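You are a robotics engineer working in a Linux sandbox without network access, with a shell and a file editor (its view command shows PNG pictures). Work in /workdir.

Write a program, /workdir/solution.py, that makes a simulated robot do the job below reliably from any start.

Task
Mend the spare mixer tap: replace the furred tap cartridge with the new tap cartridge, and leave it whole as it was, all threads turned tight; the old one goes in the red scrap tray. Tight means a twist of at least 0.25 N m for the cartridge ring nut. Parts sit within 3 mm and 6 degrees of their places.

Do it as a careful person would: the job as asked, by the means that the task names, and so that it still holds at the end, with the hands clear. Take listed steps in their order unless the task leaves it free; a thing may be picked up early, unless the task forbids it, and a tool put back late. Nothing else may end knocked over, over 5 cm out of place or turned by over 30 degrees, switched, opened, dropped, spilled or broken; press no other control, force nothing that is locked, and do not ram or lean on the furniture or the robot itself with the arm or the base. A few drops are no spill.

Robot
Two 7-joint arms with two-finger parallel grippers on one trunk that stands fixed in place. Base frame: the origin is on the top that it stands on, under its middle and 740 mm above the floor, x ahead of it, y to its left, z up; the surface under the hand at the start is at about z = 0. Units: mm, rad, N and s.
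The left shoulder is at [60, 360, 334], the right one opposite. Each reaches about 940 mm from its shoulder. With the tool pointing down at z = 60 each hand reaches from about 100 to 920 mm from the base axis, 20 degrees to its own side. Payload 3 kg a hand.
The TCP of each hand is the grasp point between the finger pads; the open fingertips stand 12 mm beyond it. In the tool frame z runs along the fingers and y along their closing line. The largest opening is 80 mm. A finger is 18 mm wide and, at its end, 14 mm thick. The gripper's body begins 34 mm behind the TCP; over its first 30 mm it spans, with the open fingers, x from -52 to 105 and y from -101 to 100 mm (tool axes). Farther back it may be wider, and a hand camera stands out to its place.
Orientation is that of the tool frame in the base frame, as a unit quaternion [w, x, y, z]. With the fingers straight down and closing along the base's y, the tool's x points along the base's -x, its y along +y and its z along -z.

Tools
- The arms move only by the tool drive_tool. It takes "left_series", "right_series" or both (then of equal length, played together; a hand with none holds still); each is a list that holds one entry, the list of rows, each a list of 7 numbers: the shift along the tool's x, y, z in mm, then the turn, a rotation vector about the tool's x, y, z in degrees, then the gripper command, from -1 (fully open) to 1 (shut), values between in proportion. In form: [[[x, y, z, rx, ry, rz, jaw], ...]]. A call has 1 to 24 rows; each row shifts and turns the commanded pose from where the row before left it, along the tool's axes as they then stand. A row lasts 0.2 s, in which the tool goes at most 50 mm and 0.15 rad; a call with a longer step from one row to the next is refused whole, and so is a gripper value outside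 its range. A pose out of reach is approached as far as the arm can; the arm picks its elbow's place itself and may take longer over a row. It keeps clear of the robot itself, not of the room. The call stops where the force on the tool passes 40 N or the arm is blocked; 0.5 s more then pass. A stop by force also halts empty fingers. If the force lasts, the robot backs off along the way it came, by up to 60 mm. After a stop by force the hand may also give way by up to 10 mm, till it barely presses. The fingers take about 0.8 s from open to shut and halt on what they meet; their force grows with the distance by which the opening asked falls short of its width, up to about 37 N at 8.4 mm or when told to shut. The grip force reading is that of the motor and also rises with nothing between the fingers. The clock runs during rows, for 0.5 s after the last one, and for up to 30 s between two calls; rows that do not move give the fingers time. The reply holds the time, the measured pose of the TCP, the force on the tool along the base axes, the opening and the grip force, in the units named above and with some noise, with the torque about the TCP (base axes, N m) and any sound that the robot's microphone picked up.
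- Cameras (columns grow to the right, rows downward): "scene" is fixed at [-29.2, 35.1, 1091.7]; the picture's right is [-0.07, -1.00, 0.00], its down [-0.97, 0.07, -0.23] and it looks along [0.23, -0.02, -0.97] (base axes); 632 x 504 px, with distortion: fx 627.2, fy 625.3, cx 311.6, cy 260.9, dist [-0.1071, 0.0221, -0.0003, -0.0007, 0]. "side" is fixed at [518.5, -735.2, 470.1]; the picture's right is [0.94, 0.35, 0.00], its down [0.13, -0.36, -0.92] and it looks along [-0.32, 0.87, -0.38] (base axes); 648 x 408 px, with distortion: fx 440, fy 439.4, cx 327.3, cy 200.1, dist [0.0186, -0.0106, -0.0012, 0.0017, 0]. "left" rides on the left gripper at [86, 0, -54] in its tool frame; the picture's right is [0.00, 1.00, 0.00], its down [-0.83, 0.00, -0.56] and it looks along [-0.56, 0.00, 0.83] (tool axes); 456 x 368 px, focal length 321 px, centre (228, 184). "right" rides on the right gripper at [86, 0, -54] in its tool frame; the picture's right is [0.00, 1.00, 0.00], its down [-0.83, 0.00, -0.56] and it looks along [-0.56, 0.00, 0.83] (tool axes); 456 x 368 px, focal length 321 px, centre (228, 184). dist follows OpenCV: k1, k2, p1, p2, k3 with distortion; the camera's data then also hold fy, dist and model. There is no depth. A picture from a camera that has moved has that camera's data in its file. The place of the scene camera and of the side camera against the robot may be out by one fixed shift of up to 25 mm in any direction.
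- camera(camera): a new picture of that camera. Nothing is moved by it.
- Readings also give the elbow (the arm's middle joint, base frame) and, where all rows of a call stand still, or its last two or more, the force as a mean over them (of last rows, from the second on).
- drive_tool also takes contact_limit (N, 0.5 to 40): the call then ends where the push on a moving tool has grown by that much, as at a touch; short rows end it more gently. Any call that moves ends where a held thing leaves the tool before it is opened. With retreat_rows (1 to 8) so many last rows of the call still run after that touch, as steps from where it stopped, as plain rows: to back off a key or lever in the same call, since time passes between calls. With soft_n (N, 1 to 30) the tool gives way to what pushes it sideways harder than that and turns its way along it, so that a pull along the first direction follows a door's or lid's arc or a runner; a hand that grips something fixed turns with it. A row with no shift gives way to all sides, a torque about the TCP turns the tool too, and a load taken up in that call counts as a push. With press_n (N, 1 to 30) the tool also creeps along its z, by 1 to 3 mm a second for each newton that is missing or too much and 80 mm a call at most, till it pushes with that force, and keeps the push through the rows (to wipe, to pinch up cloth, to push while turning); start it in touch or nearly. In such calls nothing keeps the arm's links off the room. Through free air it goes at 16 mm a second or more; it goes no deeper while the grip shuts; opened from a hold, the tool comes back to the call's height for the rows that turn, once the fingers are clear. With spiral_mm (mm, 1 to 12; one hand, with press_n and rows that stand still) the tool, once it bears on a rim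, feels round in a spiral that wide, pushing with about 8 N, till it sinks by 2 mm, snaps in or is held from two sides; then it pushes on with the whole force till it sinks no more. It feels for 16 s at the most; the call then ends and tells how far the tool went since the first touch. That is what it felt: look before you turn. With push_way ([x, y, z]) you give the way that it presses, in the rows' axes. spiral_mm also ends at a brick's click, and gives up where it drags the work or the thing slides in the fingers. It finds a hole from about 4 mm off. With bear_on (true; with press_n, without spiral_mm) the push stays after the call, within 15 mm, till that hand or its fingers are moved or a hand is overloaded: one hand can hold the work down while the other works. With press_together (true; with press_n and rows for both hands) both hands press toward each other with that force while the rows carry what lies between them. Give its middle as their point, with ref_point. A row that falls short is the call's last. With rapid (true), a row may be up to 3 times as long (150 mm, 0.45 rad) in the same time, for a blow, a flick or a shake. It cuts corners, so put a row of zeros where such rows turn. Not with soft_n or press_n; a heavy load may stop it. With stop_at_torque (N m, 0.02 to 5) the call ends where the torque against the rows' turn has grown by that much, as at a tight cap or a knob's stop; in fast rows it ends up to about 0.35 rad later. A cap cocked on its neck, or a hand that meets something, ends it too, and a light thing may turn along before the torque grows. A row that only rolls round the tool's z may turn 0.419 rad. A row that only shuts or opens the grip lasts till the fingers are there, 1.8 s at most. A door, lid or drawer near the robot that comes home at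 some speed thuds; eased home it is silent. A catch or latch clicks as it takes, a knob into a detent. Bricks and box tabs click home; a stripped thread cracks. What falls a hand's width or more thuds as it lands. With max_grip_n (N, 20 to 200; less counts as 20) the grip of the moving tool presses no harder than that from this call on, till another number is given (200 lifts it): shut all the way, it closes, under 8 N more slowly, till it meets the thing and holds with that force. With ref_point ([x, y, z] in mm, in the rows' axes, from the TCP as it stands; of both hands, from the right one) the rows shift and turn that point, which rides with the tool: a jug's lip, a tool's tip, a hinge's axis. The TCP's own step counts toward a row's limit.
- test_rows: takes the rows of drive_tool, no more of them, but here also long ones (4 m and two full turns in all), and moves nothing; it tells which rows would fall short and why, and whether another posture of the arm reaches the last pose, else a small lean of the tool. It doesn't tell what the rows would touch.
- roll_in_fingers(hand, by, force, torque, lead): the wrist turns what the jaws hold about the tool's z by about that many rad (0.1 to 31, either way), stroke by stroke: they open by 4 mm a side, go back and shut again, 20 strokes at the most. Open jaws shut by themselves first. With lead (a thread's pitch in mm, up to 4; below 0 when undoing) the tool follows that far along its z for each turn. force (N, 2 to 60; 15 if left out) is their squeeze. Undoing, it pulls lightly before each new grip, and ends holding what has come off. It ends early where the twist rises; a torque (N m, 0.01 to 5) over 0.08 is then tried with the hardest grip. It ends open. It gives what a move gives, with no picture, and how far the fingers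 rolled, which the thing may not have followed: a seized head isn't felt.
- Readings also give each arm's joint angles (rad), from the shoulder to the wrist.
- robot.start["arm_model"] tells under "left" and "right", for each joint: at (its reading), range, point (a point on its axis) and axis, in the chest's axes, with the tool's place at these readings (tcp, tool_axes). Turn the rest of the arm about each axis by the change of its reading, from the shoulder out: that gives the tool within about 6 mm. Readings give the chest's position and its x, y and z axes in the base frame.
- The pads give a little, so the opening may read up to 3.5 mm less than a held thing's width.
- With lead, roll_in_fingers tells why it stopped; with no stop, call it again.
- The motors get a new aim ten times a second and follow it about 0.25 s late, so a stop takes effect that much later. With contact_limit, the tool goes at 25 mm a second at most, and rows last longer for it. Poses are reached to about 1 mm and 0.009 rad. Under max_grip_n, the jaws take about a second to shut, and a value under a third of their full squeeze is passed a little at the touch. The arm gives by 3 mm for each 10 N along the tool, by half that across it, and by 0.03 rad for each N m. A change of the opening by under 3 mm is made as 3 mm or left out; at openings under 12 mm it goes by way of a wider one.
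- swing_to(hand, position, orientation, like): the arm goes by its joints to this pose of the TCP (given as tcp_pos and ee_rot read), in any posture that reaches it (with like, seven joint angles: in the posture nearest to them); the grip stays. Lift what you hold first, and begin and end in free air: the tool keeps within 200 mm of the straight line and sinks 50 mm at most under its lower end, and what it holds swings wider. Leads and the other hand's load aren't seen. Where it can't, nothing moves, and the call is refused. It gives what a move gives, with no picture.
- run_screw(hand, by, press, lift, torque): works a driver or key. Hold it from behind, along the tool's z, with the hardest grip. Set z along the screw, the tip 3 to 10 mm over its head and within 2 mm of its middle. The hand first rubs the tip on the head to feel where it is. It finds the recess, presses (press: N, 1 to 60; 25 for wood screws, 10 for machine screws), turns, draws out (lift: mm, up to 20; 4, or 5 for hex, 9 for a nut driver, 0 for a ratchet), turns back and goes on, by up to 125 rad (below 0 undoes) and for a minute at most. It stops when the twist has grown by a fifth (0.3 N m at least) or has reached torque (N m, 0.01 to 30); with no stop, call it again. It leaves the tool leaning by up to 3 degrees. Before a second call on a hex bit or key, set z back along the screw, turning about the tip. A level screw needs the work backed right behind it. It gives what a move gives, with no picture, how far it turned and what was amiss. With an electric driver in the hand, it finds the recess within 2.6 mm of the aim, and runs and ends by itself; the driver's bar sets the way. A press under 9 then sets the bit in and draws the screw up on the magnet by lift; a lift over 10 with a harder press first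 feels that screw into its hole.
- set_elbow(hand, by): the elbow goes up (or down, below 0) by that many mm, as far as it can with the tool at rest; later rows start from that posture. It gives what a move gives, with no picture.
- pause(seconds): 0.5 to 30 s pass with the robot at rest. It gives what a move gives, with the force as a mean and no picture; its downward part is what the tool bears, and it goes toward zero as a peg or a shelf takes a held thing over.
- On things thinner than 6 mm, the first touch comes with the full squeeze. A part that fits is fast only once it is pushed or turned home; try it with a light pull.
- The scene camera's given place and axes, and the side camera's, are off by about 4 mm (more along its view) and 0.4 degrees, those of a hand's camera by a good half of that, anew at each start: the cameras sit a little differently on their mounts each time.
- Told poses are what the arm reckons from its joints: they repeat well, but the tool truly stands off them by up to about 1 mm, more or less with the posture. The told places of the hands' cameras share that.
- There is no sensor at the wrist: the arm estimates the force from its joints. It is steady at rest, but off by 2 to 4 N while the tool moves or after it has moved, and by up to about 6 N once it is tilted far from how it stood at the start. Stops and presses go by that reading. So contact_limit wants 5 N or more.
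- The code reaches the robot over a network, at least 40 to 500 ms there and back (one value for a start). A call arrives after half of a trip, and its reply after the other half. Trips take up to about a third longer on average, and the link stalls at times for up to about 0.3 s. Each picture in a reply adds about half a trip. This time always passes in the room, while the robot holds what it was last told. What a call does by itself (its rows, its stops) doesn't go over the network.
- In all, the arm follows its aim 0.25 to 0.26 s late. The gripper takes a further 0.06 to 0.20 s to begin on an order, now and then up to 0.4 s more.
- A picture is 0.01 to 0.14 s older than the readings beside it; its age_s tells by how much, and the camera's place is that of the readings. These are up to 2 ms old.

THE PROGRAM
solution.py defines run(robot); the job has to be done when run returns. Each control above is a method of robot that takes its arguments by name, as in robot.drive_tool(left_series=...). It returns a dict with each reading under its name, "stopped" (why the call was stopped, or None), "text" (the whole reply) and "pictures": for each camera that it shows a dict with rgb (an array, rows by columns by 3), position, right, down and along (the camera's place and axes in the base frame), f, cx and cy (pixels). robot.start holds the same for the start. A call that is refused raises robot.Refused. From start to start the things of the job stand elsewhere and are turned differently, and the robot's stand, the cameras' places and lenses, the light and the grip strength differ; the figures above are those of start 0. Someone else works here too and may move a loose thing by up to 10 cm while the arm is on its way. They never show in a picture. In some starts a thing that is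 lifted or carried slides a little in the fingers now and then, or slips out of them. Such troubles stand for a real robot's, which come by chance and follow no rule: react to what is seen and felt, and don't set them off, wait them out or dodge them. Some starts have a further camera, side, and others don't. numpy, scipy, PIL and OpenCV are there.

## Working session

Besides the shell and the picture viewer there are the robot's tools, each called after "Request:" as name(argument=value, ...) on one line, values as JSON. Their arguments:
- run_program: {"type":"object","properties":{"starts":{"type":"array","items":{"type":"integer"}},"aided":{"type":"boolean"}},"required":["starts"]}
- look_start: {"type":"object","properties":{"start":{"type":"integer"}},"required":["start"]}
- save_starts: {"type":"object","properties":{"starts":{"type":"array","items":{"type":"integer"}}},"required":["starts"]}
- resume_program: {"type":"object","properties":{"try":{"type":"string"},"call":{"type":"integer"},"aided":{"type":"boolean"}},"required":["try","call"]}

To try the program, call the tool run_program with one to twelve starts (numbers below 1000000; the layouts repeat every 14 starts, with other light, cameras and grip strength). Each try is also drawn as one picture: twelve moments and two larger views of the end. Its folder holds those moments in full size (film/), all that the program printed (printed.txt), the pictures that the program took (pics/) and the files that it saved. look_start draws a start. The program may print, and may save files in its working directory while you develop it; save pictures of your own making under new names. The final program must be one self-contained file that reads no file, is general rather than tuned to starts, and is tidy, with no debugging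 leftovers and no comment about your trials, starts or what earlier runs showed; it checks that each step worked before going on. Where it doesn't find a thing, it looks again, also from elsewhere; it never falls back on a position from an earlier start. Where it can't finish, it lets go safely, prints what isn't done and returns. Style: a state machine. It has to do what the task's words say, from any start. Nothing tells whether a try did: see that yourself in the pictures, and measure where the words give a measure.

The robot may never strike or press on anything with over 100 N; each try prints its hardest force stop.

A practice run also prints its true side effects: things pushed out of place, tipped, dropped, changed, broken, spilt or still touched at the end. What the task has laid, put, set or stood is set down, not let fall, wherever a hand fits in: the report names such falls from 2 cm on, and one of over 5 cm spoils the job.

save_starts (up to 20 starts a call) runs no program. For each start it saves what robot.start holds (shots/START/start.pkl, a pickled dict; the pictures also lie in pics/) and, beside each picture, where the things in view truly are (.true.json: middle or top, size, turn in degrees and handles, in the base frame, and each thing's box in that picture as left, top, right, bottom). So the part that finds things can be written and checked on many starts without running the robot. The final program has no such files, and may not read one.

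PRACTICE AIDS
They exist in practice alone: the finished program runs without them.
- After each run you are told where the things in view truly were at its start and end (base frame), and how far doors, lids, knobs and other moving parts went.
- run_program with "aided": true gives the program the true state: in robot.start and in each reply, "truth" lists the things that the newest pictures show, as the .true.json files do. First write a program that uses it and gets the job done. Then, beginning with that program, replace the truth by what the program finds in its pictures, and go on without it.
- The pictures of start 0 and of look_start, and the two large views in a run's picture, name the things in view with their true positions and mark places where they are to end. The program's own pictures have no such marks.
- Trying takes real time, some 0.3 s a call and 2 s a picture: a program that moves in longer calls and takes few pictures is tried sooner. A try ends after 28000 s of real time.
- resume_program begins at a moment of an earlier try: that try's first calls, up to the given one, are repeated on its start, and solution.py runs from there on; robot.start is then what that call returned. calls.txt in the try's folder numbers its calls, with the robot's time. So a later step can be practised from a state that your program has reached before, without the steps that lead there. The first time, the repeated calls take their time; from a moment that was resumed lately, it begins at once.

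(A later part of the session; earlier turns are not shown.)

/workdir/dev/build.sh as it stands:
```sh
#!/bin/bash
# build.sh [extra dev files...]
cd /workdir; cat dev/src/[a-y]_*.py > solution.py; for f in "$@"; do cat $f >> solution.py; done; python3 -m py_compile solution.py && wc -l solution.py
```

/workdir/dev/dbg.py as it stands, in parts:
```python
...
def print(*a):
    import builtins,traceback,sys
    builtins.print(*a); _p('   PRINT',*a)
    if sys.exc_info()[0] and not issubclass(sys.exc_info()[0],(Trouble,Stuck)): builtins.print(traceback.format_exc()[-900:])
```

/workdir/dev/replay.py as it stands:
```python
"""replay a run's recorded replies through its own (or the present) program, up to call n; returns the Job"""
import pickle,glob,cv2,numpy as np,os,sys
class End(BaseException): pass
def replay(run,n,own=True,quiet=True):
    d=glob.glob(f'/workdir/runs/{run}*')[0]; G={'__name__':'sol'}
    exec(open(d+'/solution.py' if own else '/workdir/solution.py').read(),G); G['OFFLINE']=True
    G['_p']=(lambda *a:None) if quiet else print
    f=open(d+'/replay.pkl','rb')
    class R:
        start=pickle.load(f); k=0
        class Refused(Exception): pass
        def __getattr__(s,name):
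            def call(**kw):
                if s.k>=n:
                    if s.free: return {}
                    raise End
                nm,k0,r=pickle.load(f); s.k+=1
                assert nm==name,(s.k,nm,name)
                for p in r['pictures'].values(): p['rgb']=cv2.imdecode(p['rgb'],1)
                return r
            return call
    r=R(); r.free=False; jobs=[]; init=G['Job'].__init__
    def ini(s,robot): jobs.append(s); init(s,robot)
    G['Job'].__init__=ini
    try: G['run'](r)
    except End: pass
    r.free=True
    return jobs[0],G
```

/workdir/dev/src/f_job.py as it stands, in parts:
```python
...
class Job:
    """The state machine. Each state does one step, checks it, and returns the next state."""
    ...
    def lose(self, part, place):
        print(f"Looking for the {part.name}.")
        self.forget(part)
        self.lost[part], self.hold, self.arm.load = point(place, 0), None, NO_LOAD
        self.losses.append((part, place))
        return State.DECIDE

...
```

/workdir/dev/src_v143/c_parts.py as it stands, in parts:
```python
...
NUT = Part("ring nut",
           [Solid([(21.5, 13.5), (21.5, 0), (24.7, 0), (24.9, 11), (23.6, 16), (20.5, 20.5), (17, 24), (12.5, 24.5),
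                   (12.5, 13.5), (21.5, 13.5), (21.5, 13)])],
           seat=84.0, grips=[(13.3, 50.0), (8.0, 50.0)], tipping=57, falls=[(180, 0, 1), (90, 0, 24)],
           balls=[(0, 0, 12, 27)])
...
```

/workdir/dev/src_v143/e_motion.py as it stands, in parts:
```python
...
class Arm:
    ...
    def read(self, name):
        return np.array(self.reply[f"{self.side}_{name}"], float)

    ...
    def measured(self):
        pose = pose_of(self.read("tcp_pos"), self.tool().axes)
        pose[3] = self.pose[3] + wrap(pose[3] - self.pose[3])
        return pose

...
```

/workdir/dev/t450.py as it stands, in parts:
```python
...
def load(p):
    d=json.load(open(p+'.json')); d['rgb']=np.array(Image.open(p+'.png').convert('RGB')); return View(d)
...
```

Request:
run_program(starts=[476])

```text
start 476: the program ran to its end; ended at 562 s after 344 calls; force stops 0; side effects: none; picture: runs/144_start476/film.png
truly, at the start (base frame, mm): new tap cartridge middle [171.0, -5.0, 34.0], turned -99.0 degrees; cartridge ring nut middle [260.0, 240.0, 96.0], turned 180.0 degrees; mixer lever middle [260.0, 274.0, 129.0], turned 180.0 degrees; scrap dish top [255.0, -260.0, 4.0], turned -90.0 degrees; leaflet middle [572.0, 45.0, 133.0], turned -94.0 degrees; third socket switch middle [808.0, -305.0, 287.0], turned to -7.0 degrees (shut -7.0, open 7.0); fourth socket switch middle [808.0, -335.0, 287.0], turned to 7.0 degrees (shut -7.0, open 7.0); hobby tool box lid middle [684.0, 590.0, 167.0], turned to -0.0 degrees (shut 0.0, open 105.0)
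truly, at the end (base frame, mm): new tap cartridge middle [260.0, 240.0, 95.0], turned 169.0 degrees; cartridge ring nut middle [260.0, 240.0, 96.0], turned -65.0 degrees; mixer lever middle [260.0, 274.0, 129.0], turned 180.0 degrees; furred tap cartridge middle [238.0, -271.0, 38.0], turned 142.0 degrees; scrap dish top [255.0, -260.0, 4.0], turned -90.0 degrees; fourth socket switch middle [808.0, -335.0, 287.0], turned to 7.0 degrees (shut -7.0, open 7.0); third socket switch middle [808.0, -305.0, 287.0], turned to -7.0 degrees (shut -7.0, open 7.0)
truly, parts that move: third socket switch turns from -7 (shut) to 7 (open) degrees: -7 at the start, -7 to -7 on the way, -7 at the end; fourth socket switch turns from -7 (shut) to 7 (open) degrees: 7 at the start, 7 to 7 on the way, 7 at the end; hobby tool box lid turns from 0 (shut) to 105 (open) degrees: -0 at the start, -0 to -0 on the way, -0 at the end
The tap has its new cartridge, and the old one is in the scrap tray.
```

```bash
cd /workdir; ls -lat dev/*.py dev/*.sh | head -30; wc dev/state.py; grep -l "state.py" dev/*.py dev/*.sh; sed -n 275,345p runs/143_start476/calls.txt | tr '\n' ';'
```

```text
-rw-r--r-- 1 agent agent 105567 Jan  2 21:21 dev/final_143.py
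-rw-r--r-- 1 agent agent    562 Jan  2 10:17 dev/exp_head.py
-rw-r--r-- 1 agent agent   1859 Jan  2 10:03 dev/t_blind.py
-rw-r--r-- 1 agent agent    922 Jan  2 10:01 dev/t_head.py
-rw-r--r-- 1 agent agent    683 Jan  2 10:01 dev/t469.py
-rw-r--r-- 1 agent agent 104811 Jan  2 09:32 dev/final_139.py
-rw-r--r-- 1 agent agent    421 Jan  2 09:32 dev/t203.py
-rw-r--r-- 1 agent agent   1222 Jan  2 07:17 dev/t_sa.py
-rw-r--r-- 1 agent agent   1269 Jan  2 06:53 dev/t_rough.py
-rw-r--r-- 1 agent agent    291 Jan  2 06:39 dev/t450b.py
-rw-r--r-- 1 agent agent   1609 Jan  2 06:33 dev/t450.py
-rw-r--r-- 1 agent agent 104351 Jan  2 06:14 dev/final_134.py
-rw-r--r-- 1 agent agent    892 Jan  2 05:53 dev/exp_top.py
-rw-r--r-- 1 agent agent   1722 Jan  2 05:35 dev/t407b.py
-rw-r--r-- 1 agent agent    976 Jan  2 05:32 dev/t407d.py
-rw-r--r-- 1 agent agent   1407 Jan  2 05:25 dev/t407c.py
-rw-r--r-- 1 agent agent   2796 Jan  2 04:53 dev/exp_nut2.py
-rw-r--r-- 1 agent agent   1587 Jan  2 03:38 dev/exp_jolt.py
-rw-r--r-- 1 agent agent    747 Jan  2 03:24 dev/j1.py
-rw-r--r-- 1 agent agent 102690 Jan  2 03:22 dev/cur_clean.py
-rw-r--r-- 1 agent agent    801 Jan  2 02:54 dev/t407.py
-rw-r--r-- 1 agent agent   1107 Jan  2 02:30 dev/exp_nut.py
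-rw-r--r-- 1 agent agent 102373 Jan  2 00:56 dev/final_108.py
-rw-r--r-- 1 agent agent   1734 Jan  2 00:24 dev/exp_rim.py
-rw-r--r-- 1 agent agent   1189 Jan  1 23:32 dev/t_tray2.py
-rw-r--r-- 1 agent agent 101674 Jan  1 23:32 dev/cand.py
-rw-r--r-- 1 agent agent   1097 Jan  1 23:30 dev/t_tray.py
-rw-r--r-- 1 agent agent    785 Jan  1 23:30 dev/tray_set.py
-rw-r--r-- 1 agent agent    867 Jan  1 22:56 dev/exp_lie.py
-rw-r--r-- 1 agent agent    838 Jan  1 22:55 dev/t357.py
   22    84 46275 dev/state.py
dev/mkstate.py
275 435.4 s drive_tool;276 435.5 s camera;277 435.9 s test_rows;278 437.3 s drive_tool;279 438.3 s drive_tool;280 439.7 s drive_tool;281 441.0 s drive_tool;282 442.4 s drive_tool;283 444.0 s drive_tool;284 444.1 s test_rows;285 445.5 s drive_tool;286 445.6 s camera;287 447.8 s drive_tool;288 447.9 s test_rows;289 448.0 s test_rows;290 448.1 s test_rows;291 448.2 s test_rows;292 448.3 s test_rows;293 448.4 s test_rows;294 450.5 s drive_tool;295 451.5 s drive_tool;296 452.5 s drive_tool;297 452.6 s camera;298 457.6 s drive_tool;299 457.7 s test_rows;300 457.8 s test_rows;301 457.9 s test_rows;302 458.0 s test_rows;303 458.1 s test_rows;304 458.4 s test_rows;305 464.5 s drive_tool;306 465.3 s drive_tool;307 466.8 s set_elbow;308 468.5 s drive_tool;309 469.9 s swing_to;310 472.5 s swing_to;311 474.2 s swing_to;312 476.8 s swing_to;313 477.8 s drive_tool;314 477.9 s test_rows;315 483.3 s drive_tool;316 486.3 s drive_tool;317 486.3 s camera;318 490.0 s drive_tool;319 491.0 s drive_tool;320 491.1 s camera;321 492.5 s drive_tool;322 492.6 s test_rows;323 498.0 s drive_tool;324 501.0 s drive_tool;325 502.0 s drive_tool;326 503.0 s drive_tool;327 503.8 s swing_to;328 515.0 s drive_tool;329 516.3 s swing_to;330 528.5 s drive_tool;331 529.8 s swing_to;332 542.9 s drive_tool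;333 544.0 s swing_to;334 545.0 s drive_tool;335 545.1 s test_rows;336 550.4 s drive_tool;337 551.4 s drive_tool;338 551.5 s camera;339 555.2 s drive_tool;340 555.3 s test_rows;341 556.5 s drive_tool;342 557.5 s set_elbow;343 557.6 s camera;344 562.5 s drive_tool;345 563.4 s set_elbow;
```

```bash
cd /workdir && cat dev/mkstate.py; cut -c1-260 dev/state.py; python3 - <<'E'
import json,glob,re
fs=sorted(glob.glob('/workdir/runs/143_start476/pics/*.json'),key=lambda f:int(f.split('/')[-1].split('_')[0]))
cams=[int(l.split()[0]) for l in open('/workdir/runs/143_start476/calls.txt') if 'camera' in l]
fs=[f for f in fs if not f.split('/')[-1].startswith('000') and 'true' not in f]
print(len(fs),len(cams))
for c,f in list(zip(cams,fs))[36:60]:
    j=json.load(open(f)); print(c,f.split('/')[-1],j['position'],j['along'])
print(list(json.load(open(fs[0])).keys()))
E
```

```text
"""mkstate.py RUN N [STATE]: stub that restores the Job as it was on entering the state that begins at call N (dev/state.py)"""
import sys,pickle,zlib,base64,io,contextlib,numpy as np,glob
import replay as rp
run,n=sys.argv[1],int(sys.argv[2]); want=sys.argv[3].lower()
d=glob.glob(f'/workdir/runs/{run}*')[0]
def plain(o):
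    c=type(o).__name__
    if c=='Part': return ('#part',o.name)
    if c=='Arm': return ('#arm',o.side)
    if c in('Lie','Block'): return ('#obj',c,dict(o.__dict__))
    if c=='Hold': return ('#hold',plain(o.part),plain(o.lie))
    if isinstance(o,dict): return ('#dict',[(plain(k),plain(v)) for k,v in o.items()])
    if isinstance(o,list): return [plain(v) for v in o]
    if isinstance(o,tuple): return ('#tuple',[plain(v) for v in o])
    return o
S={}
_exec=exec
def grab(J):
    S['job']={k:plain(v) for k,v in J.__dict__.items() if k not in('robot','room','overheads','close_views')}
    S['arms']={a.side:{k:plain(v) for k,v in a.__dict__.items() if k not in('robot','room','reply')} for a in J.arms}
    S['things']=plain(J.room.things); S['wall']=J.room.to_wall.astype(np.int16); S['cl']=np.packbits(J.room.to_clutter>0)
    raise rp.End
def hook(src,G):
    _exec(src,G); f=getattr(G['Job'],want)
    setattr(G['Job'],want,lambda J: grab(J) if J.robot.n>=n else f(J))
rp.exec=hook
with contextlib.redirect_stdout(io.StringIO()): rp.replay(run,n)
assert S
open('state.py','w').write(f'''

import zlib,base64
_S=pickle.loads(zlib.decompress(base64.b64decode({base64.b64encode(zlib.compress(pickle.dumps(S),9))!r})))
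def _survey(J):
    arms={{a.side:a for a in J.arms}}; parts={{p.name:p for p in(LEVER,NUT,OLD,NEW)}}
    def un(o):
        if isinstance(o,list): return [un(v) for v in o]
        if not isinstance(o,tuple): return o
        if o[0]=='#part': return parts[o[1]]
        if o[0]=='#arm': return arms[o[1]]
        if o[0]=='#obj': c=globals()[o[1]]; x=c.__new__(c); x.__dict__.update(o[2]); return x
        if o[0]=='#hold': return Hold(un(o[1]),un(o[2]))
        if o[0]=='#dict': return {{un(k):un(v) for k,v in o[1]}}
        return tuple(un(v) for v in o[1])
    J.__dict__.update({{k:un(v) for k,v in _S['job'].items()}})
    for s,a in arms.items(): a.__dict__.update({{k:un(v) for k,v in _S['arms'][s].items()}})
    J.room.things=un(_S['things']); J.room.to_wall=_S['wall'].astype(float)
    J.room.to_clutter=ndimage.distance_transform_edt(np.unpackbits(_S['cl']).reshape(16,250,425),sampling=(LAYERS[1],CELL,CELL))
    J.map_room=lambda:None; J.overheads=[J.overhead()]
    return State.{want.upper()}
Job.survey=_survey
''')
print('ok',len(open('state.py').read()))


import zlib,base64
_S=pickle.loads(zlib.decompress(base64.b64decode(b'eNrsfQm8JEWRftbUMAWIFArKIUtxCggiCHIIUo/7GA5BBUUEBmbgzTAwOAfDJdWAXDKC6OgKIqOoeIKKiq7XlOK1ri5eeO9a4K74d1UaBWmk6fpnVlbW1ZmRR/d7r9+brPytO0xPdFdG5lcR8UVEZWv2u7+8Ncqut6zeZZW7aMnZq8kfZs9besGy1W8if9oB/3H1qtmLF5y7fPV1q
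def _survey(J):
    arms={a.side:a for a in J.arms}; parts={p.name:p for p in(LEVER,NUT,OLD,NEW)}
    def un(o):
        if isinstance(o,list): return [un(v) for v in o]
        if not isinstance(o,tuple): return o
        if o[0]=='#part': return parts[o[1]]
        if o[0]=='#arm': return arms[o[1]]
        if o[0]=='#obj': c=globals()[o[1]]; x=c.__new__(c); x.__dict__.update(o[2]); return x
        if o[0]=='#hold': return Hold(un(o[1]),un(o[2]))
        if o[0]=='#dict': return {un(k):un(v) for k,v in o[1]}
        return tuple(un(v) for v in o[1])
    J.__dict__.update({k:un(v) for k,v in _S['job'].items()})
    for s,a in arms.items(): a.__dict__.update({k:un(v) for k,v in _S['arms'][s].items()})
    J.room.things=un(_S['things']); J.room.to_wall=_S['wall'].astype(float)
    J.room.to_clutter=ndimage.distance_transform_edt(np.unpackbits(_S['cl']).reshape(16,250,425),sampling=(LAYERS[1],CELL,CELL))
    J.map_room=lambda:None; J.overheads=[J.overhead()]
    return State.FETCH
Job.survey=_survey
179 179
240 274_right.json [143.4, -50.1, 144.3] [0.4213, 0.3774, -0.8246]
247 282_right.json [236.5, 158.4, 220.0] [0.1531, 0.5457, -0.8239]
263 299_right.json [237.4, 158.0, 226.9] [0.1495, 0.5499, -0.8218]
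268 304_right.json [108.6, 60.9, 160.5] [0.2822, 0.483, -0.8289]
270 306_right.json [110.0, 61.1, 95.5] [0.2824, 0.4826, -0.8291]
276 313_right.json [107.6, 59.7, 107.6] [0.2933, 0.485, -0.8239]
286 323_right.json [149.6, -29.1, 222.3] [0.0039, 0.5583, -0.8297]
297 334_right.json [171.2, 127.7, 135.0] [-0.6541, 0.3796, -0.6542]
317 356_left.json [91.2, 48.4, 90.2] [-0.241, 0.9113, -0.3341]
320 359_left.json [89.0, 85.4, 38.8] [-0.3116, 0.8876, -0.3392]
338 379_right.json [210.0, 156.4, 221.9] [-0.545, 0.1423, -0.8263]
343 384_right.json [172.5, 128.4, 135.1] [-0.6575, 0.376, -0.6529]
363 405_left.json [91.5, 47.9, 90.6] [-0.2427, 0.9094, -0.3378]
365 407_left.json [87.8, 84.7, 38.5] [-0.3014, 0.8931, -0.334]
380 424_right.json [208.3, 156.8, 222.0] [-0.544, 0.1434, -0.8268]
385 429_right.json [171.4, 128.1, 135.3] [-0.6568, 0.3779, -0.6526]
403 448_left.json [91.7, 48.2, 91.7] [-0.2451, 0.9077, -0.3407]
405 450_left.json [86.6, 85.1, 39.3] [-0.2932, 0.8944, -0.3377]
421 467_right.json [208.0, 156.1, 222.1] [-0.5416, 0.1429, -0.8284]
425 472_right.json [88.4, 147.8, 135.2] [-0.1969, 0.7311, -0.6532]
435 482_right.json [168.0, 157.5, 178.7] [-0.7564, -0.0037, -0.6541]
440 487_scene.json [1.6, 102.2, 1094.7] [0.1959, -0.0938, -0.9761]
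444 491_right.json [205.1, 120.5, 222.1] [-0.4867, 0.2786, -0.828]
449 496_right.json [152.7, 212.7, 178.7] [-0.6546, -0.3824, -0.6521]
['position', 'right', 'down', 'along', 'f', 'cx', 'cy', 'fy', 'dist', 'model', 'age_s']
```

```bash
cd /workdir && grep -E "^[0-9]+ t" runs/144_start476/dbg.txt | tr '\n' ';'; grep -E "see_again" runs/144_start476/dbg.txt; sed -n 672,690p dev/src/f_job.py
```

```text
0 t0 SURVEY  ;18 t53 MEASURE_TAP  right;54 t80 FETCH lever right;62 t97 PARK lever right;72 t112 UNSCREW ring nut right;142 t230 PARK ring nut right;154 t248 FETCH old cartridge right;164 t264 SCRAP old cartridge right;176 t280 FETCH new cartridge right;188 t300 MOUNT new cartridge right;208 t327 FETCH ring nut right;218 t341 MOUNT ring nut right;231 t359 TIGHTEN ring nut right;311 t516 FETCH lever right;321 t532 MOUNT lever right;339 t554 INSPECT  right;  58 pic right ['see_again', 'g'] 
    58 see_again True lever [259.  241.  113.5] h-270 t0 share 0.41
  72 pic right ['see_again', 'g'] 
    72 see_again True lever [319.6  62.1  -0. ] h52 t0 share 0.45
  154 pic right ['see_again', 'g'] 
    154 see_again True ring nut [151.6 135.7   0. ] h-117 t0 share 0.48
  159 pic right ['see_again', 'g'] 
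    159 see_again True old cartridge [259. 241.  61.] h-270 t0 share 0.53
  181 pic right ['see_again', 'g'] 
    181 see_again True new cartridge [170.4  -3.6   0. ] h1 t0 share 0.55
  184 pic right ['see_again', 'g'] 
    184 see_again True new cartridge [170.4  -3.2   0. ] h3 t0 share 0.52
  212 pic right ['see_again', 'g'] 
    212 see_again True ring nut [151.6 135.8   0. ] h-116 t0 share 0.49
  214 pic right ['see_again', 'g'] 
    214 see_again True ring nut [151.6 134.8   0. ] h-115 t0 share 0.41
  315 pic right ['see_again', 'g'] 
    315 see_again True lever [319.5  62.    0. ] h53 t0 share 0.44
  317 pic right ['see_again', 'g'] 
    317 see_again True lever [319.3  61.4   0. ] h53 t0 share 0.42
            flat, free = (best_of(fit(part.solids, lie, views, leeway) for lie in (guess, found.lie))
                          for leeway in (FLAT, FREE))
            found = free if free.gain > 1.25 * flat.gain else flat
        column, row = np.maximum(second.project(found.lie.at(part.middle)).astype(int) - 25, 0)
        blue = second.blue[row:row + 50, column:column + 50].sum() > 375
        return found.lie if found.share > GLIMPSED and blue == (part is NEW) else None

    # Choosing poses.

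    def yaw_window(self, z, most, opening):
        """With the hand over the tap: the widest range of yaw, up to the given one, that it has at this height."""
        arm = self.worker
        yaws = bearing(self.tap.foot - arm.shoulder) + arm.twist_middle + np.arange(-140, 141, 5.0)
        poses = poses_over(self.tap.foot, z, yaws)
        room = np.minimum(arm.clearance(poses, ["tap"] + [part.name for part in (LEVER, NUT, OLD, NEW)], opening), 45)
        steps = most // 5
        while steps > 5:
            least = np.lib.stride_tricks.sliding_window_view(room, steps + 1).min(axis=1)
            first = np.argmax(least - abs(np.arange(len(least)) - len(least) / 2) / 10)
```

```bash
cd /workdir/dev && python3 mkstate.py 144_start476 218 mount && cat > exp_476.py <<'E'

_sv=Job.survey
def _survey2(J):
    _sv(J)
    for a in J.arms: a.pose=a.measured(); a.opening=float(a.read('opening')); a.grip=0.0
    J.part=NUT
    return J.lose(NUT,np.array([151.,136.,40.]))
Job.survey=_survey2
E
cd .. && dev/build.sh dev/log.py dev/dbg.py dev/state.py dev/exp_476.py
```

```text
ok 43583
2192 solution.py
```

Request:
resume_program(try="143_start476", call=283)

```text
start 476: the program ran to its end; ended at 905 s after 253 calls; force stops 0; side effects: none; picture: runs/145_start476/film.png
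truly, at the start (base frame, mm): new tap cartridge middle [171.0, -5.0, 34.0], turned -99.0 degrees; cartridge ring nut middle [260.0, 240.0, 96.0], turned 180.0 degrees; mixer lever middle [260.0, 274.0, 129.0], turned 180.0 degrees; scrap dish top [255.0, -260.0, 4.0], turned -90.0 degrees; leaflet middle [572.0, 45.0, 133.0], turned -94.0 degrees; third socket switch middle [808.0, -305.0, 287.0], turned to -7.0 degrees (shut -7.0, open 7.0); fourth socket switch middle [808.0, -335.0, 287.0], turned to 7.0 degrees (shut -7.0, open 7.0); hobby tool box lid middle [684.0, 590.0, 167.0], turned to -0.0 degrees (shut 0.0, open 105.0)
truly, at the end (base frame, mm): new tap cartridge middle [260.0, 240.0, 95.0], turned 175.0 degrees; cartridge ring nut middle [260.0, 240.0, 96.0], turned -38.0 degrees; mixer lever middle [260.0, 274.0, 129.0], turned -180.0 degrees; furred tap cartridge middle [249.0, -262.0, 38.0], turned 128.0 degrees; scrap dish top [255.0, -260.0, 4.0], turned -90.0 degrees; fourth socket switch middle [808.0, -335.0, 287.0], turned to 7.0 degrees (shut -7.0, open 7.0); third socket switch middle [808.0, -305.0, 287.0], turned to -7.0 degrees (shut -7.0, open 7.0)
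truly, parts that move: third socket switch turns from -7 (shut) to 7 (open) degrees: -7 at the start, -7 to -7 on the way, -7 at the end; fourth socket switch turns from -7 (shut) to 7 (open) degrees: 7 at the start, 7 to 7 on the way, 7 at the end; hobby tool box lid turns from 0 (shut) to 105 (open) degrees: -0 at the start, -0 to -0 on the way, -0 at the end
Looking for the ring nut.
Looking for the ring nut.
Looking for the ring nut.
The tap has its new cartridge, and the old one is in the scrap tray.
```

```bash
cd /workdir && grep -E "^[0-9]+ t|see_again|confirm|guesses|PRINT|see_held" runs/145_start476/dbg.txt | grep -v " pic " | cut -c1-170 | head -60
```

```text
   PRINT Looking for the ring nut.
1 t444 SEARCH ring nut right
    5 guesses  [([50.0, 198.0, 24.0], 180)] share -0.03
    14 confirm  ring nut [ 50.8 198.3  24.5] h-181 t180 share 0.35
14 t452 FETCH ring nut right
    34 see_again True ring nut [ 49.5 196.   24.5] h-176 t180 share 0.34
    36 see_again False ring nut [ 49.5 196.   24.5] h-176 t180 share 0.10
   PRINT Looking for the ring nut.
37 t487 SEARCH ring nut left
    52 guesses  [([51.0, 198.0, 24.0], 180), ([60.0, 293.0, 25.0], 90), ([-52.0, 170.0, 25.0], 90)] share 0.14
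    57 confirm  ring nut [ 50.7 198.2  24.5] h-181 t180 share 0.38
57 t550 FETCH ring nut right
    75 see_again True ring nut [ 49.5 196.   24.5] h-177 t180 share 0.36
    77 see_again False ring nut [ 49.5 196.   24.5] h-177 t180 share 0.08
    81 see_held  [-1.5  0.3 -1.4] up -143.9 share 0.10
81 t587 MOUNT ring nut left
81 t587 PARK ring nut left
    89 see_held  [-1.5  0.3 -1.4] up -143.9 share 0.00
   PRINT Looking for the ring nut.
94 t616 SEARCH ring nut left
    108 guesses  [([194.0, 26.0, 0.0], 0), ([36.0, -1.0, 25.0], 90), ([195.0, 27.0, 24.0], 180)] share 0.17
    112 confirm  ring nut [193.8  26.5   0. ] h-0 t0 share 0.39
112 t674 FETCH ring nut right
    116 see_again True ring nut [194.   26.3   0. ] h2 t0 share 0.41
    119 see_again True ring nut [194.2  26.1   0. ] h2 t0 share 0.50
    123 see_held  [ 0.7 -0.1 13.6] up 0.3 share 0.06
123 t692 MOUNT ring nut right
    129 see_held  [ 0.7 -0.9 14.1] up 0.3 share 0.06
138 t712 TIGHTEN ring nut right
217 t855 FETCH lever right
    222 see_again True lever [319.1  62.3  -0. ] h52 t0 share 0.38
    224 see_again True lever [319.2  62.1  -0. ] h52 t0 share 0.42
    230 see_held  [ 0.7 -0.2 14.7] up -0.1 share 0.02
230 t873 MOUNT lever right
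    234 see_held  [ 0.7  0.1 14.3] up -0.1 share 0.07
247 t895 INSPECT  right
   PRINT The tap has its new cartridge, and the old one is in the scrap tray.
```

View /workdir/runs/145_start476/film.png

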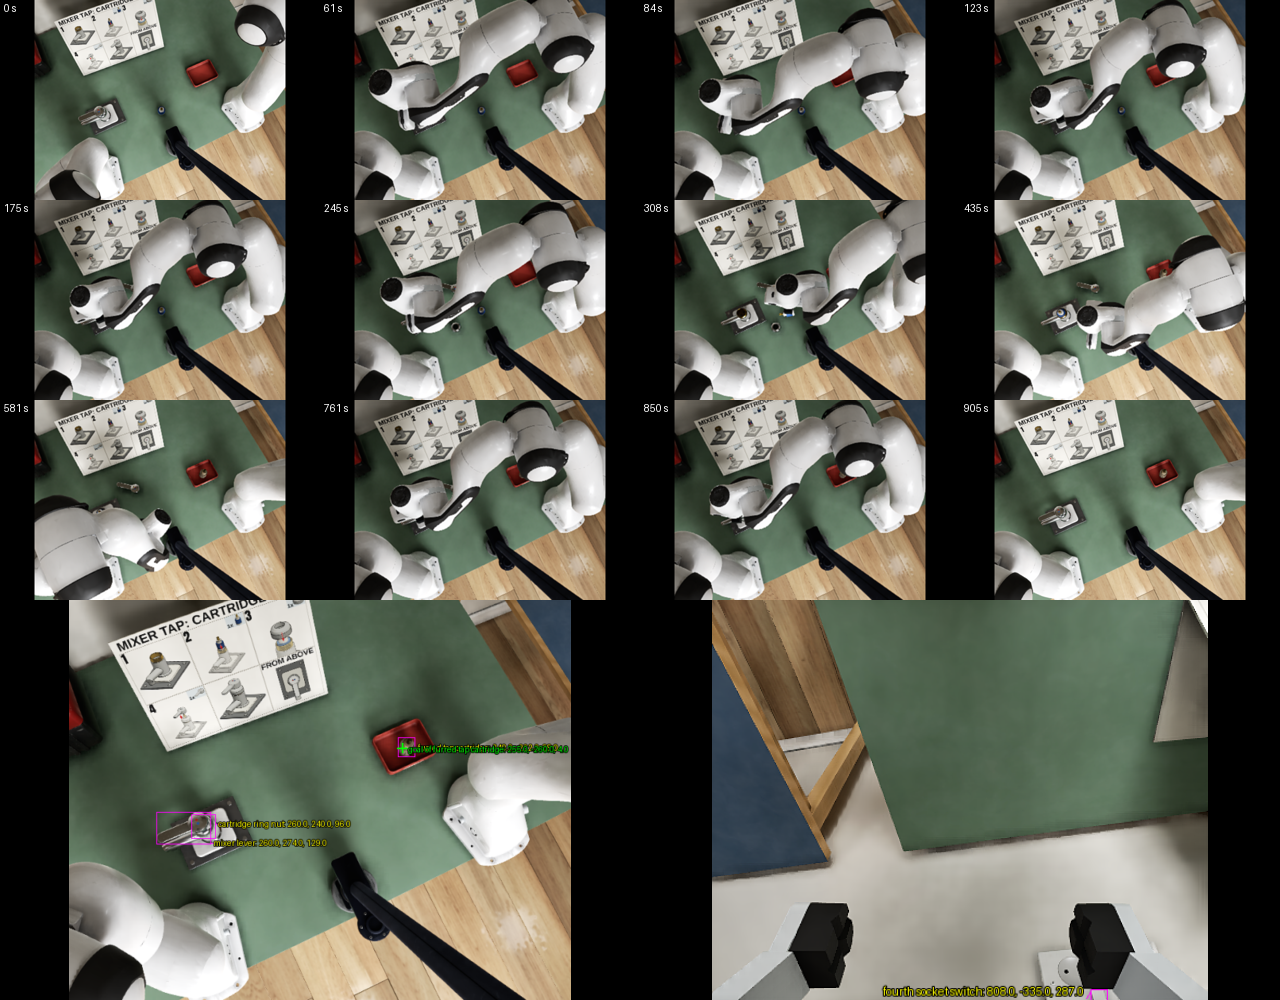

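```bash
cd /workdir && dev/build.sh && grep -cE "pickle|open\(|truth|dbg" solution.py; awk 'length>120' solution.py | wc -l; diff dev/final_143.py solution.py; cp solution.py dev/final_146.py; cp -r dev/src dev/src_v146; md5sum solution.py
```

```text
2073 solution.py
0
0
1265c1265,1266
<             if not self.see_again(part, SEEN if distance and not faint else SEEN / 2):
---
>             seen = self.see_again(part, SEEN if distance and not faint else SEEN / 2)
>             if not seen and (distance or from_tap or not faint):    # from low down, chrome may mirror only the table
52bd056303db8a43d3b414b6ec10eac7  solution.py
```

Request:
run_program(starts=[488,489,490,491,492,493,494,495,496,497,498,499])

```text
start 488: the program ran to its end; ended at 771 s after 452 calls; force stops 0; side effects: none; picture: runs/146_start488/film.png
truly, at the start (base frame, mm): new tap cartridge middle [206.0, 60.0, 34.0], turned -70.0 degrees; cartridge ring nut middle [210.0, 290.0, 96.0], turned 180.0 degrees; mixer lever middle [210.0, 324.0, 129.0], turned 180.0 degrees; scrap dish top [205.0, -210.0, 4.0], turned -90.0 degrees; leaflet middle [552.0, 187.0, 133.0], turned -91.0 degrees; hobby tool box lid middle [634.0, 640.0, 167.0], turned to -0.0 degrees (shut 0.0, open 105.0)
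truly, at the end (base frame, mm): new tap cartridge middle [210.0, 290.0, 95.0], turned -8.0 degrees; cartridge ring nut middle [210.0, 290.0, 96.0], turned -132.0 degrees; mixer lever middle [210.0, 324.0, 129.0], turned 180.0 degrees; furred tap cartridge middle [192.0, -217.0, 38.0], turned 109.0 degrees; scrap dish top [205.0, -210.0, 4.0], turned -90.0 degrees; fourth socket switch middle [758.0, -285.0, 287.0], turned to 7.0 degrees (shut -7.0, open 7.0); third socket switch middle [758.0, -255.0, 287.0], turned to -7.0 degrees (shut -7.0, open 7.0)
truly, parts that move: hobby tool box lid turns from 0 (shut) to 105 (open) degrees: -0 at the start, -0 to -0 on the way, -0 at the end; fourth socket switch turns from -7 (shut) to 7 (open) degrees: 7 at the start, 7 to 7 on the way, 7 at the end; third socket switch turns from -7 (shut) to 7 (open) degrees: -7 at the start, -7 to -7 on the way, -7 at the end
Looking for the new cartridge.
The tap has its new cartridge, and the old one is in the scrap tray.

start 489: the program ran to its end; ended at 659 s after 349 calls; force stops 0; side effects: none; picture: runs/146_start489/film.png
truly, at the start (base frame, mm): new tap cartridge middle [131.0, 57.0, 34.0], turned -92.0 degrees; cartridge ring nut middle [210.0, 240.0, 96.0], turned -180.0 degrees; mixer lever middle [210.0, 274.0, 129.0], turned -180.0 degrees; scrap dish top [205.0, -260.0, 4.0], turned -90.0 degrees; leaflet middle [552.0, 53.0, 133.0], turned -94.0 degrees; hobby tool box lid middle [634.0, 590.0, 167.0], turned to -0.0 degrees (shut 0.0, open 105.0); hobby tool box middle [635.0, 590.0, 62.0], turned -90.0 degrees
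truly, at the end (base frame, mm): new tap cartridge middle [210.0, 240.0, 95.0], turned -135.0 degrees; cartridge ring nut middle [210.0, 240.0, 96.0], turned -162.0 degrees; mixer lever middle [209.0, 274.0, 129.0], turned -179.0 degrees; furred tap cartridge middle [191.0, -268.0, 38.0], turned 108.0 degrees; scrap dish top [205.0, -260.0, 4.0], turned -90.0 degrees
truly, parts that move: hobby tool box lid turns from 0 (shut) to 105 (open) degrees: -0 at the start, -0 to -0 on the way, -0 at the end; fourth socket switch turns from -7 (shut) to 7 (open) degrees: 7 at the start, 7 to 7 on the way, 7 at the end; third socket switch turns from -7 (shut) to 7 (open) degrees: -7 at the start, -7 to -7 on the way, -7 at the end
The tap has its new cartridge, and the old one is in the scrap tray.

start 490: the program ran to its end; ended at 600 s after 343 calls; force stops 0; side effects: none; picture: runs/146_start490/film.png
truly, at the start (base frame, mm): new tap cartridge middle [171.0, -4.0, 34.0], turned -99.0 degrees; cartridge ring nut middle [260.0, 240.0, 96.0], turned -180.0 degrees; mixer lever middle [260.0, 274.0, 129.0], turned -180.0 degrees; scrap dish top [255.0, -260.0, 4.0], turned -90.0 degrees; leaflet middle [572.0, 45.0, 133.0], turned -94.0 degrees; hobby tool box lid middle [684.0, 590.0, 167.0], turned to -0.0 degrees (shut 0.0, open 105.0); hobby tool box middle [685.0, 590.0, 62.0], turned -90.0 degrees
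truly, at the end (base frame, mm): new tap cartridge middle [260.0, 240.0, 95.0], turned 172.0 degrees; cartridge ring nut middle [260.0, 240.0, 96.0], turned -60.0 degrees; mixer lever middle [260.0, 274.0, 129.0], turned 180.0 degrees; furred tap cartridge middle [239.0, -265.0, 38.0], turned 145.0 degrees; scrap dish top [255.0, -260.0, 4.0], turned -90.0 degrees; fourth socket switch middle [809.0, -335.0, 287.0], turned to 7.0 degrees (shut -7.0, open 7.0); third socket switch middle [809.0, -305.0, 287.0], turned to -7.0 degrees (shut -7.0, open 7.0)
truly, parts that move: hobby tool box lid turns from 0 (shut) to 105 (open) degrees: -0 at the start, -0 to -0 on the way, -0 at the end; third socket switch turns from -7 (shut) to 7 (open) degrees: -7 at the start, -7 to -7 on the way, -7 at the end; fourth socket switch turns from -7 (shut) to 7 (open) degrees: 7 at the start, 7 to 7 on the way, 7 at the end
The tap has its new cartridge, and the old one is in the scrap tray.

start 491: the program ran to its end; ended at 583 s after 372 calls; force stops 0; side effects: none; picture: runs/146_start491/film.png
truly, at the start (base frame, mm): new tap cartridge middle [250.0, 476.0, 34.0], turned -90.0 degrees; cartridge ring nut middle [354.0, 339.0, 96.0], turned 135.0 degrees; mixer lever middle [377.0, 363.0, 129.0], turned 135.0 degrees; scrap dish top [162.0, 190.0, 4.0], turned 37.0 degrees; leaflet middle [380.0, 26.0, 133.0], turned -134.0 degrees
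truly, at the end (base frame, mm): new tap cartridge middle [354.0, 340.0, 95.0], turned -164.0 degrees; cartridge ring nut middle [354.0, 339.0, 97.0], turned -117.0 degrees; mixer lever middle [377.0, 364.0, 129.0], turned 136.0 degrees; furred tap cartridge middle [167.0, 213.0, 38.0], turned 33.0 degrees; scrap dish top [162.0, 190.0, 4.0], turned 37.0 degrees; third socket switch middle [356.0, -434.0, 287.0], turned to -7.0 degrees (shut -7.0, open 7.0); fourth socket switch middle [335.0, -455.0, 287.0], turned to 7.0 degrees (shut -7.0, open 7.0); leaflet middle [380.0, 26.0, 133.0], turned -134.0 degrees
truly, parts that move: third socket switch turns from -7 (shut) to 7 (open) degrees: -7 at the start, -7 to -7 on the way, -7 at the end; fourth socket switch turns from -7 (shut) to 7 (open) degrees: 7 at the start, 7 to 7 on the way, 7 at the end; hobby tool box lid turns from 0 (shut) to 105 (open) degrees: -0 at the start, -0 to -0 on the way, -0 at the end
The tap has its new cartridge, and the old one is in the scrap tray.

start 492: the program ran to its end; ended at 935 s after 529 calls; force stops 0; side effects: none; picture: runs/146_start492/film.png
truly, at the start (base frame, mm): new tap cartridge middle [336.0, 303.0, 34.0], turned -82.0 degrees; cartridge ring nut middle [210.0, 290.0, 96.0], turned 180.0 degrees; mixer lever middle [210.0, 324.0, 129.0], turned 180.0 degrees; scrap dish top [205.0, -210.0, 4.0], turned -90.0 degrees; leaflet middle [547.0, 103.0, 133.0], turned -82.0 degrees; hobby tool box lid middle [634.0, 640.0, 167.0], turned to -0.0 degrees (shut 0.0, open 105.0); third socket switch middle [758.0, -255.0, 287.0], turned to -7.0 degrees (shut -7.0, open 7.0); hobby tool box middle [635.0, 640.0, 62.0], turned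 -90.0 degrees; fourth socket switch middle [758.0, -285.0, 287.0], turned to 7.0 degrees (shut -7.0, open 7.0)
truly, at the end (base frame, mm): new tap cartridge middle [211.0, 290.0, 95.0], turned -172.0 degrees; cartridge ring nut middle [210.0, 290.0, 97.0], turned -130.0 degrees; mixer lever middle [210.0, 324.0, 129.0], turned -179.0 degrees; furred tap cartridge middle [205.0, -212.0, 21.0], turned -44.0 degrees; scrap dish top [205.0, -210.0, 4.0], turned -90.0 degrees; fourth socket switch middle [758.0, -285.0, 287.0], turned to 7.0 degrees (shut -7.0, open 7.0); third socket switch middle [758.0, -255.0, 287.0], turned to -7.0 degrees (shut -7.0, open 7.0)
truly, parts that move: hobby tool box lid turns from 0 (shut) to 105 (open) degrees: -0 at the start, -0 to -0 on the way, -0 at the end; third socket switch turns from -7 (shut) to 7 (open) degrees: -7 at the start, -7 to -7 on the way, -7 at the end; fourth socket switch turns from -7 (shut) to 7 (open) degrees: 7 at the start, 7 to 7 on the way, 7 at the end
park: the part has slipped
Looking for the lever.
scrap: the part has slipped
Looking for the old cartridge.
scrap: the part has slipped
Looking for the old cartridge.
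Looking for the lever.
The tap has its new cartridge, and the old one is in the scrap tray.

start 493: the program ran to its end; ended at 656 s after 422 calls; force stops 0; side effects: none; picture: runs/146_start493/film.png
truly, at the start (base frame, mm): new tap cartridge middle [148.0, 132.0, 34.0], turned -26.0 degrees; cartridge ring nut middle [210.0, 290.0, 96.0], turned 180.0 degrees; mixer lever middle [210.0, 324.0, 129.0], turned 180.0 degrees; scrap dish top [205.0, -210.0, 4.0], turned -90.0 degrees; leaflet middle [515.0, 194.0, 133.0], turned -78.0 degrees; hobby tool box lid middle [634.0, 640.0, 167.0], turned to -0.0 degrees (shut 0.0, open 105.0); third socket switch middle [758.0, -255.0, 287.0], turned to -7.0 degrees (shut -7.0, open 7.0)
truly, at the end (base frame, mm): new tap cartridge middle [211.0, 290.0, 95.0], turned 19.0 degrees; cartridge ring nut middle [210.0, 290.0, 97.0], turned -134.0 degrees; mixer lever middle [210.0, 324.0, 129.0], turned -180.0 degrees; furred tap cartridge middle [192.0, -223.0, 38.0], turned 117.0 degrees; scrap dish top [205.0, -210.0, 4.0], turned -90.0 degrees; fourth socket switch middle [758.0, -285.0, 287.0], turned to 7.0 degrees (shut -7.0, open 7.0); third socket switch middle [758.0, -255.0, 287.0], turned to -7.0 degrees (shut -7.0, open 7.0)
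truly, parts that move: hobby tool box lid turns from 0 (shut) to 105 (open) degrees: -0 at the start, -0 to -0 on the way, -0 at the end; third socket switch turns from -7 (shut) to 7 (open) degrees: -7 at the start, -7 to -7 on the way, -7 at the end; fourth socket switch turns from -7 (shut) to 7 (open) degrees: 7 at the start, 7 to 7 on the way, 7 at the end
The tap has its new cartridge, and the old one is in the scrap tray.

start 494: the program ran to its end; ended at 647 s after 421 calls; force stops 0; side effects: none; picture: runs/146_start494/film.png
truly, at the start (base frame, mm): new tap cartridge middle [216.0, 175.0, 34.0], turned -125.0 degrees; cartridge ring nut middle [210.0, 290.0, 96.0], turned 180.0 degrees; mixer lever middle [210.0, 324.0, 129.0], turned 180.0 degrees; scrap dish top [205.0, -210.0, 4.0], turned -90.0 degrees; hobby tool box lid middle [634.0, 640.0, 167.0], turned to -0.0 degrees (shut 0.0, open 105.0); leaflet middle [576.0, 159.0, 133.0], turned -79.0 degrees; hobby tool box middle [635.0, 640.0, 62.0], turned -90.0 degrees
truly, at the end (base frame, mm): new tap cartridge middle [211.0, 290.0, 95.0], turned -59.0 degrees; cartridge ring nut middle [210.0, 290.0, 96.0], turned -132.0 degrees; mixer lever middle [210.0, 324.0, 129.0], turned -179.0 degrees; furred tap cartridge middle [195.0, -221.0, 38.0], turned 100.0 degrees; scrap dish top [205.0, -210.0, 4.0], turned -90.0 degrees; fourth socket switch middle [758.0, -285.0, 287.0], turned to 7.0 degrees (shut -7.0, open 7.0); third socket switch middle [758.0, -255.0, 287.0], turned to -7.0 degrees (shut -7.0, open 7.0)
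truly, parts that move: hobby tool box lid turns from 0 (shut) to 105 (open) degrees: -0 at the start, -0 to -0 on the way, -0 at the end; fourth socket switch turns from -7 (shut) to 7 (open) degrees: 7 at the start, 7 to 7 on the way, 7 at the end; third socket switch turns from -7 (shut) to 7 (open) degrees: -7 at the start, -7 to -7 on the way, -7 at the end
The tap has its new cartridge, and the old one is in the scrap tray.

start 495: the program ran to its end; ended at 593 s after 362 calls; force stops 0; side effects: none; picture: runs/146_start495/film.png
truly, at the start (base frame, mm): new tap cartridge middle [128.0, 31.0, 34.0], turned 96.0 degrees; cartridge ring nut middle [260.0, 240.0, 96.0], turned 180.0 degrees; mixer lever middle [260.0, 274.0, 129.0], turned 180.0 degrees; scrap dish top [255.0, -260.0, 4.0], turned -90.0 degrees; leaflet middle [632.0, 127.0, 133.0], turned -105.0 degrees; hobby tool box lid middle [684.0, 590.0, 167.0], turned to -0.0 degrees (shut 0.0, open 105.0)
truly, at the end (base frame, mm): new tap cartridge middle [261.0, 240.0, 95.0], turned 103.0 degrees; cartridge ring nut middle [260.0, 240.0, 96.0], turned -83.0 degrees; mixer lever middle [260.0, 274.0, 129.0], turned -180.0 degrees; furred tap cartridge middle [244.0, -267.0, 38.0], turned 137.0 degrees; scrap dish top [255.0, -260.0, 4.0], turned -90.0 degrees; fourth socket switch middle [808.0, -335.0, 287.0], turned to 7.0 degrees (shut -7.0, open 7.0)
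truly, parts that move: hobby tool box lid turns from 0 (shut) to 105 (open) degrees: -0 at the start, -0 to -0 on the way, -0 at the end; fourth socket switch turns from -7 (shut) to 7 (open) degrees: 7 at the start, 7 to 7 on the way, 7 at the end; third socket switch turns from -7 (shut) to 7 (open) degrees: -7 at the start, -7 to -7 on the way, -7 at the end
The tap has its new cartridge, and the old one is in the scrap tray.

start 496: the program ran to its end; ended at 664 s after 345 calls; force stops 0; side effects: none; picture: runs/146_start496/film.png
truly, at the start (base frame, mm): new tap cartridge middle [193.0, -54.0, 34.0], turned -52.0 degrees; cartridge ring nut middle [260.0, 140.0, 96.0], turned -180.0 degrees; mixer lever middle [260.0, 174.0, 129.0], turned -180.0 degrees; scrap dish top [255.0, -360.0, 4.0], turned -90.0 degrees; hobby tool box lid middle [684.0, 490.0, 167.0], turned to -0.0 degrees (shut 0.0, open 105.0); leaflet middle [564.0, 37.0, 133.0], turned -98.0 degrees; third socket switch middle [809.0, -405.0, 287.0], turned to -7.0 degrees (shut -7.0, open 7.0); fourth socket switch middle [809.0, -435.0, 287.0], turned to 7.0 degrees (shut -7.0, open 7.0); hobby tool box middle [685.0, 490.0, 62.0], turned -90.0 degrees
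truly, at the end (base frame, mm): new tap cartridge middle [260.0, 140.0, 95.0], turned 8.0 degrees; cartridge ring nut middle [260.0, 140.0, 96.0], turned -106.0 degrees; mixer lever middle [261.0, 174.0, 129.0], turned 179.0 degrees; furred tap cartridge middle [234.0, -364.0, 38.0], turned 120.0 degrees; scrap dish top [255.0, -360.0, 4.0], turned -90.0 degrees; fourth socket switch middle [809.0, -435.0, 287.0], turned to 7.0 degrees (shut -7.0, open 7.0); third socket switch middle [809.0, -405.0, 287.0], turned to -7.0 degrees (shut -7.0, open 7.0)
truly, parts that move: hobby tool box lid turns from 0 (shut) to 105 (open) degrees: -0 at the start, -0 to -0 on the way, -0 at the end; third socket switch turns from -7 (shut) to 7 (open) degrees: -7 at the start, -7 to -7 on the way, -7 at the end; fourth socket switch turns from -7 (shut) to 7 (open) degrees: 7 at the start, 7 to 7 on the way, 7 at the end
The tap has its new cartridge, and the old one is in the scrap tray.

start 497: the program ran to its end; ended at 603 s after 366 calls; force stops 0; side effects: none; picture: runs/146_start497/film.png
truly, at the start (base frame, mm): new tap cartridge middle [103.0, 79.0, 34.0], turned 28.0 degrees; cartridge ring nut middle [260.0, 140.0, 96.0], turned 180.0 degrees; mixer lever middle [260.0, 174.0, 129.0], turned 180.0 degrees; scrap dish top [255.0, -360.0, 4.0], turned -90.0 degrees; third socket switch middle [808.0, -405.0, 287.0], turned to -7.0 degrees (shut -7.0, open 7.0); hobby tool box lid middle [684.0, 490.0, 167.0], turned to -0.0 degrees (shut 0.0, open 105.0); leaflet middle [553.0, -48.0, 133.0], turned -87.0 degrees; fourth socket switch middle [808.0, -435.0, 287.0], turned to 7.0 degrees (shut -7.0, open 7.0); hobby tool box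 middle [685.0, 490.0, 62.0], turned -90.0 degrees
truly, at the end (base frame, mm): cartridge ring nut middle [260.0, 140.0, 96.0], turned -100.0 degrees; mixer lever middle [260.0, 174.0, 129.0], turned -179.0 degrees; furred tap cartridge middle [242.0, -355.0, 38.0], turned 96.0 degrees; scrap dish top [255.0, -360.0, 4.0], turned -90.0 degrees; fourth socket switch middle [808.0, -435.0, 287.0], turned to 7.0 degrees (shut -7.0, open 7.0); third socket switch middle [808.0, -405.0, 287.0], turned to -7.0 degrees (shut -7.0, open 7.0)
truly, parts that move: third socket switch turns from -7 (shut) to 7 (open) degrees: -7 at the start, -7 to -7 on the way, -7 at the end; hobby tool box lid turns from 0 (shut) to 105 (open) degrees: -0 at the start, -0 to -0 on the way, -0 at the end; fourth socket switch turns from -7 (shut) to 7 (open) degrees: 7 at the start, 7 to 7 on the way, 7 at the end
mount: the part has slipped
Looking for the ring nut.
The tap has its new cartridge, and the old one is in the scrap tray.

start 498: the program ran to its end; ended at 832 s after 478 calls; force stops 0; side effects: none; picture: runs/146_start498/film.png
truly, at the start (base frame, mm): new tap cartridge middle [138.0, 120.0, 34.0], turned 155.0 degrees; cartridge ring nut middle [260.0, 240.0, 96.0], turned 180.0 degrees; mixer lever middle [260.0, 274.0, 129.0], turned 180.0 degrees; scrap dish top [255.0, -260.0, 4.0], turned -90.0 degrees; leaflet middle [560.0, 53.0, 133.0], turned -83.0 degrees; hobby tool box lid middle [684.0, 590.0, 167.0], turned to -0.0 degrees (shut 0.0, open 105.0); hobby tool box middle [685.0, 590.0, 62.0], turned -90.0 degrees
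truly, at the end (base frame, mm): new tap cartridge middle [260.0, 239.0, 95.0], turned 155.0 degrees; cartridge ring nut middle [260.0, 240.0, 96.0], turned 16.0 degrees; mixer lever middle [261.0, 274.0, 129.0], turned 179.0 degrees; furred tap cartridge middle [253.0, -261.0, 21.0], turned 117.0 degrees; scrap dish top [255.0, -260.0, 4.0], turned -90.0 degrees; fourth socket switch middle [808.0, -335.0, 287.0], turned to 7.0 degrees (shut -7.0, open 7.0)
truly, parts that move: hobby tool box lid turns from 0 (shut) to 105 (open) degrees: -0 at the start, -0 to -0 on the way, -0 at the end; fourth socket switch turns from -7 (shut) to 7 (open) degrees: 7 at the start, 7 to 7 on the way, 7 at the end; third socket switch turns from -7 (shut) to 7 (open) degrees: -7 at the start, -7 to -7 on the way, -7 at the end
park: the part has slipped
Looking for the lever.
scrap: the part has slipped
Looking for the old cartridge.
Looking for the ring nut.
Looking for the lever.
fetch: the part has slipped
Looking for the lever.
Looking for the lever.
The tap has its new cartridge, and the old one is in the scrap tray.

start 499: the program ran to its end; ended at 538 s after 280 calls; force stops 1, the hardest at 84 N; side effects: none; picture: runs/146_start499/film.png
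truly, at the start (base frame, mm): new tap cartridge middle [385.0, 228.0, 34.0], turned -133.0 degrees; cartridge ring nut middle [260.0, 140.0, 96.0], turned 180.0 degrees; mixer lever middle [260.0, 174.0, 129.0], turned 180.0 degrees; scrap dish top [185.0, -42.0, 4.0], turned -96.0 degrees; leaflet middle [619.0, 41.0, 133.0], turned -107.0 degrees; hobby tool box lid middle [684.0, 490.0, 167.0], turned to -0.0 degrees (shut 0.0, open 105.0)
truly, at the end (base frame, mm): new tap cartridge middle [385.0, 228.0, 34.0], turned -133.0 degrees; cartridge ring nut middle [417.0, 303.0, 36.0], turned 151.0 degrees; mixer lever middle [426.0, 57.0, 16.0], turned 101.0 degrees; furred tap cartridge middle [417.0, 304.0, 34.0], turned 31.0 degrees; scrap dish top [185.0, -42.0, 4.0], turned -96.0 degrees; fourth socket switch middle [808.0, -435.0, 287.0], turned to 7.0 degrees (shut -7.0, open 7.0); third socket switch middle [808.0, -405.0, 287.0], turned to -7.0 degrees (shut -7.0, open 7.0)
truly, parts that move: hobby tool box lid turns from 0 (shut) to 105 (open) degrees: -0 at the start, -0 to -0 on the way, -0 at the end; fourth socket switch turns from -7 (shut) to 7 (open) degrees: 7 at the start, 7 to 7 on the way, 7 at the end; third socket switch turns from -7 (shut) to 7 (open) degrees: -7 at the start, -7 to -7 on the way, -7 at the end
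unscrew: the part has slipped
rescue: the right arm was stopped: stopped in row 6 (right hand): the force on the tool passed its limit at 84 N (the readings are from after the stop); the commanded pose is now the measured one
park: the ring nut has touched something on its way down
park: the ring nut has touched something on its way down
park: the ring nut has touched something on its way down
park: the ring nut has touched something on its way down
park: the ring nut has touched something on its way down
park: the ring nut has touched something on its way down
park: the ring nut has touched something on its way down
park: the ring nut has touched something on its way down
park: the ring nut has touched something on its way down
park: the ring nut has touched something on its way down
park: the ring nut has touched something on its way down
park: the ring nut has touched something on its way down
park: the ring nut has touched something on its way down
Giving up: too much has gone wrong.
Not done: the old cartridge is not in the tray; the new cartridge is not fitted; the ring nut is not fitted; the lever is not fitted
```

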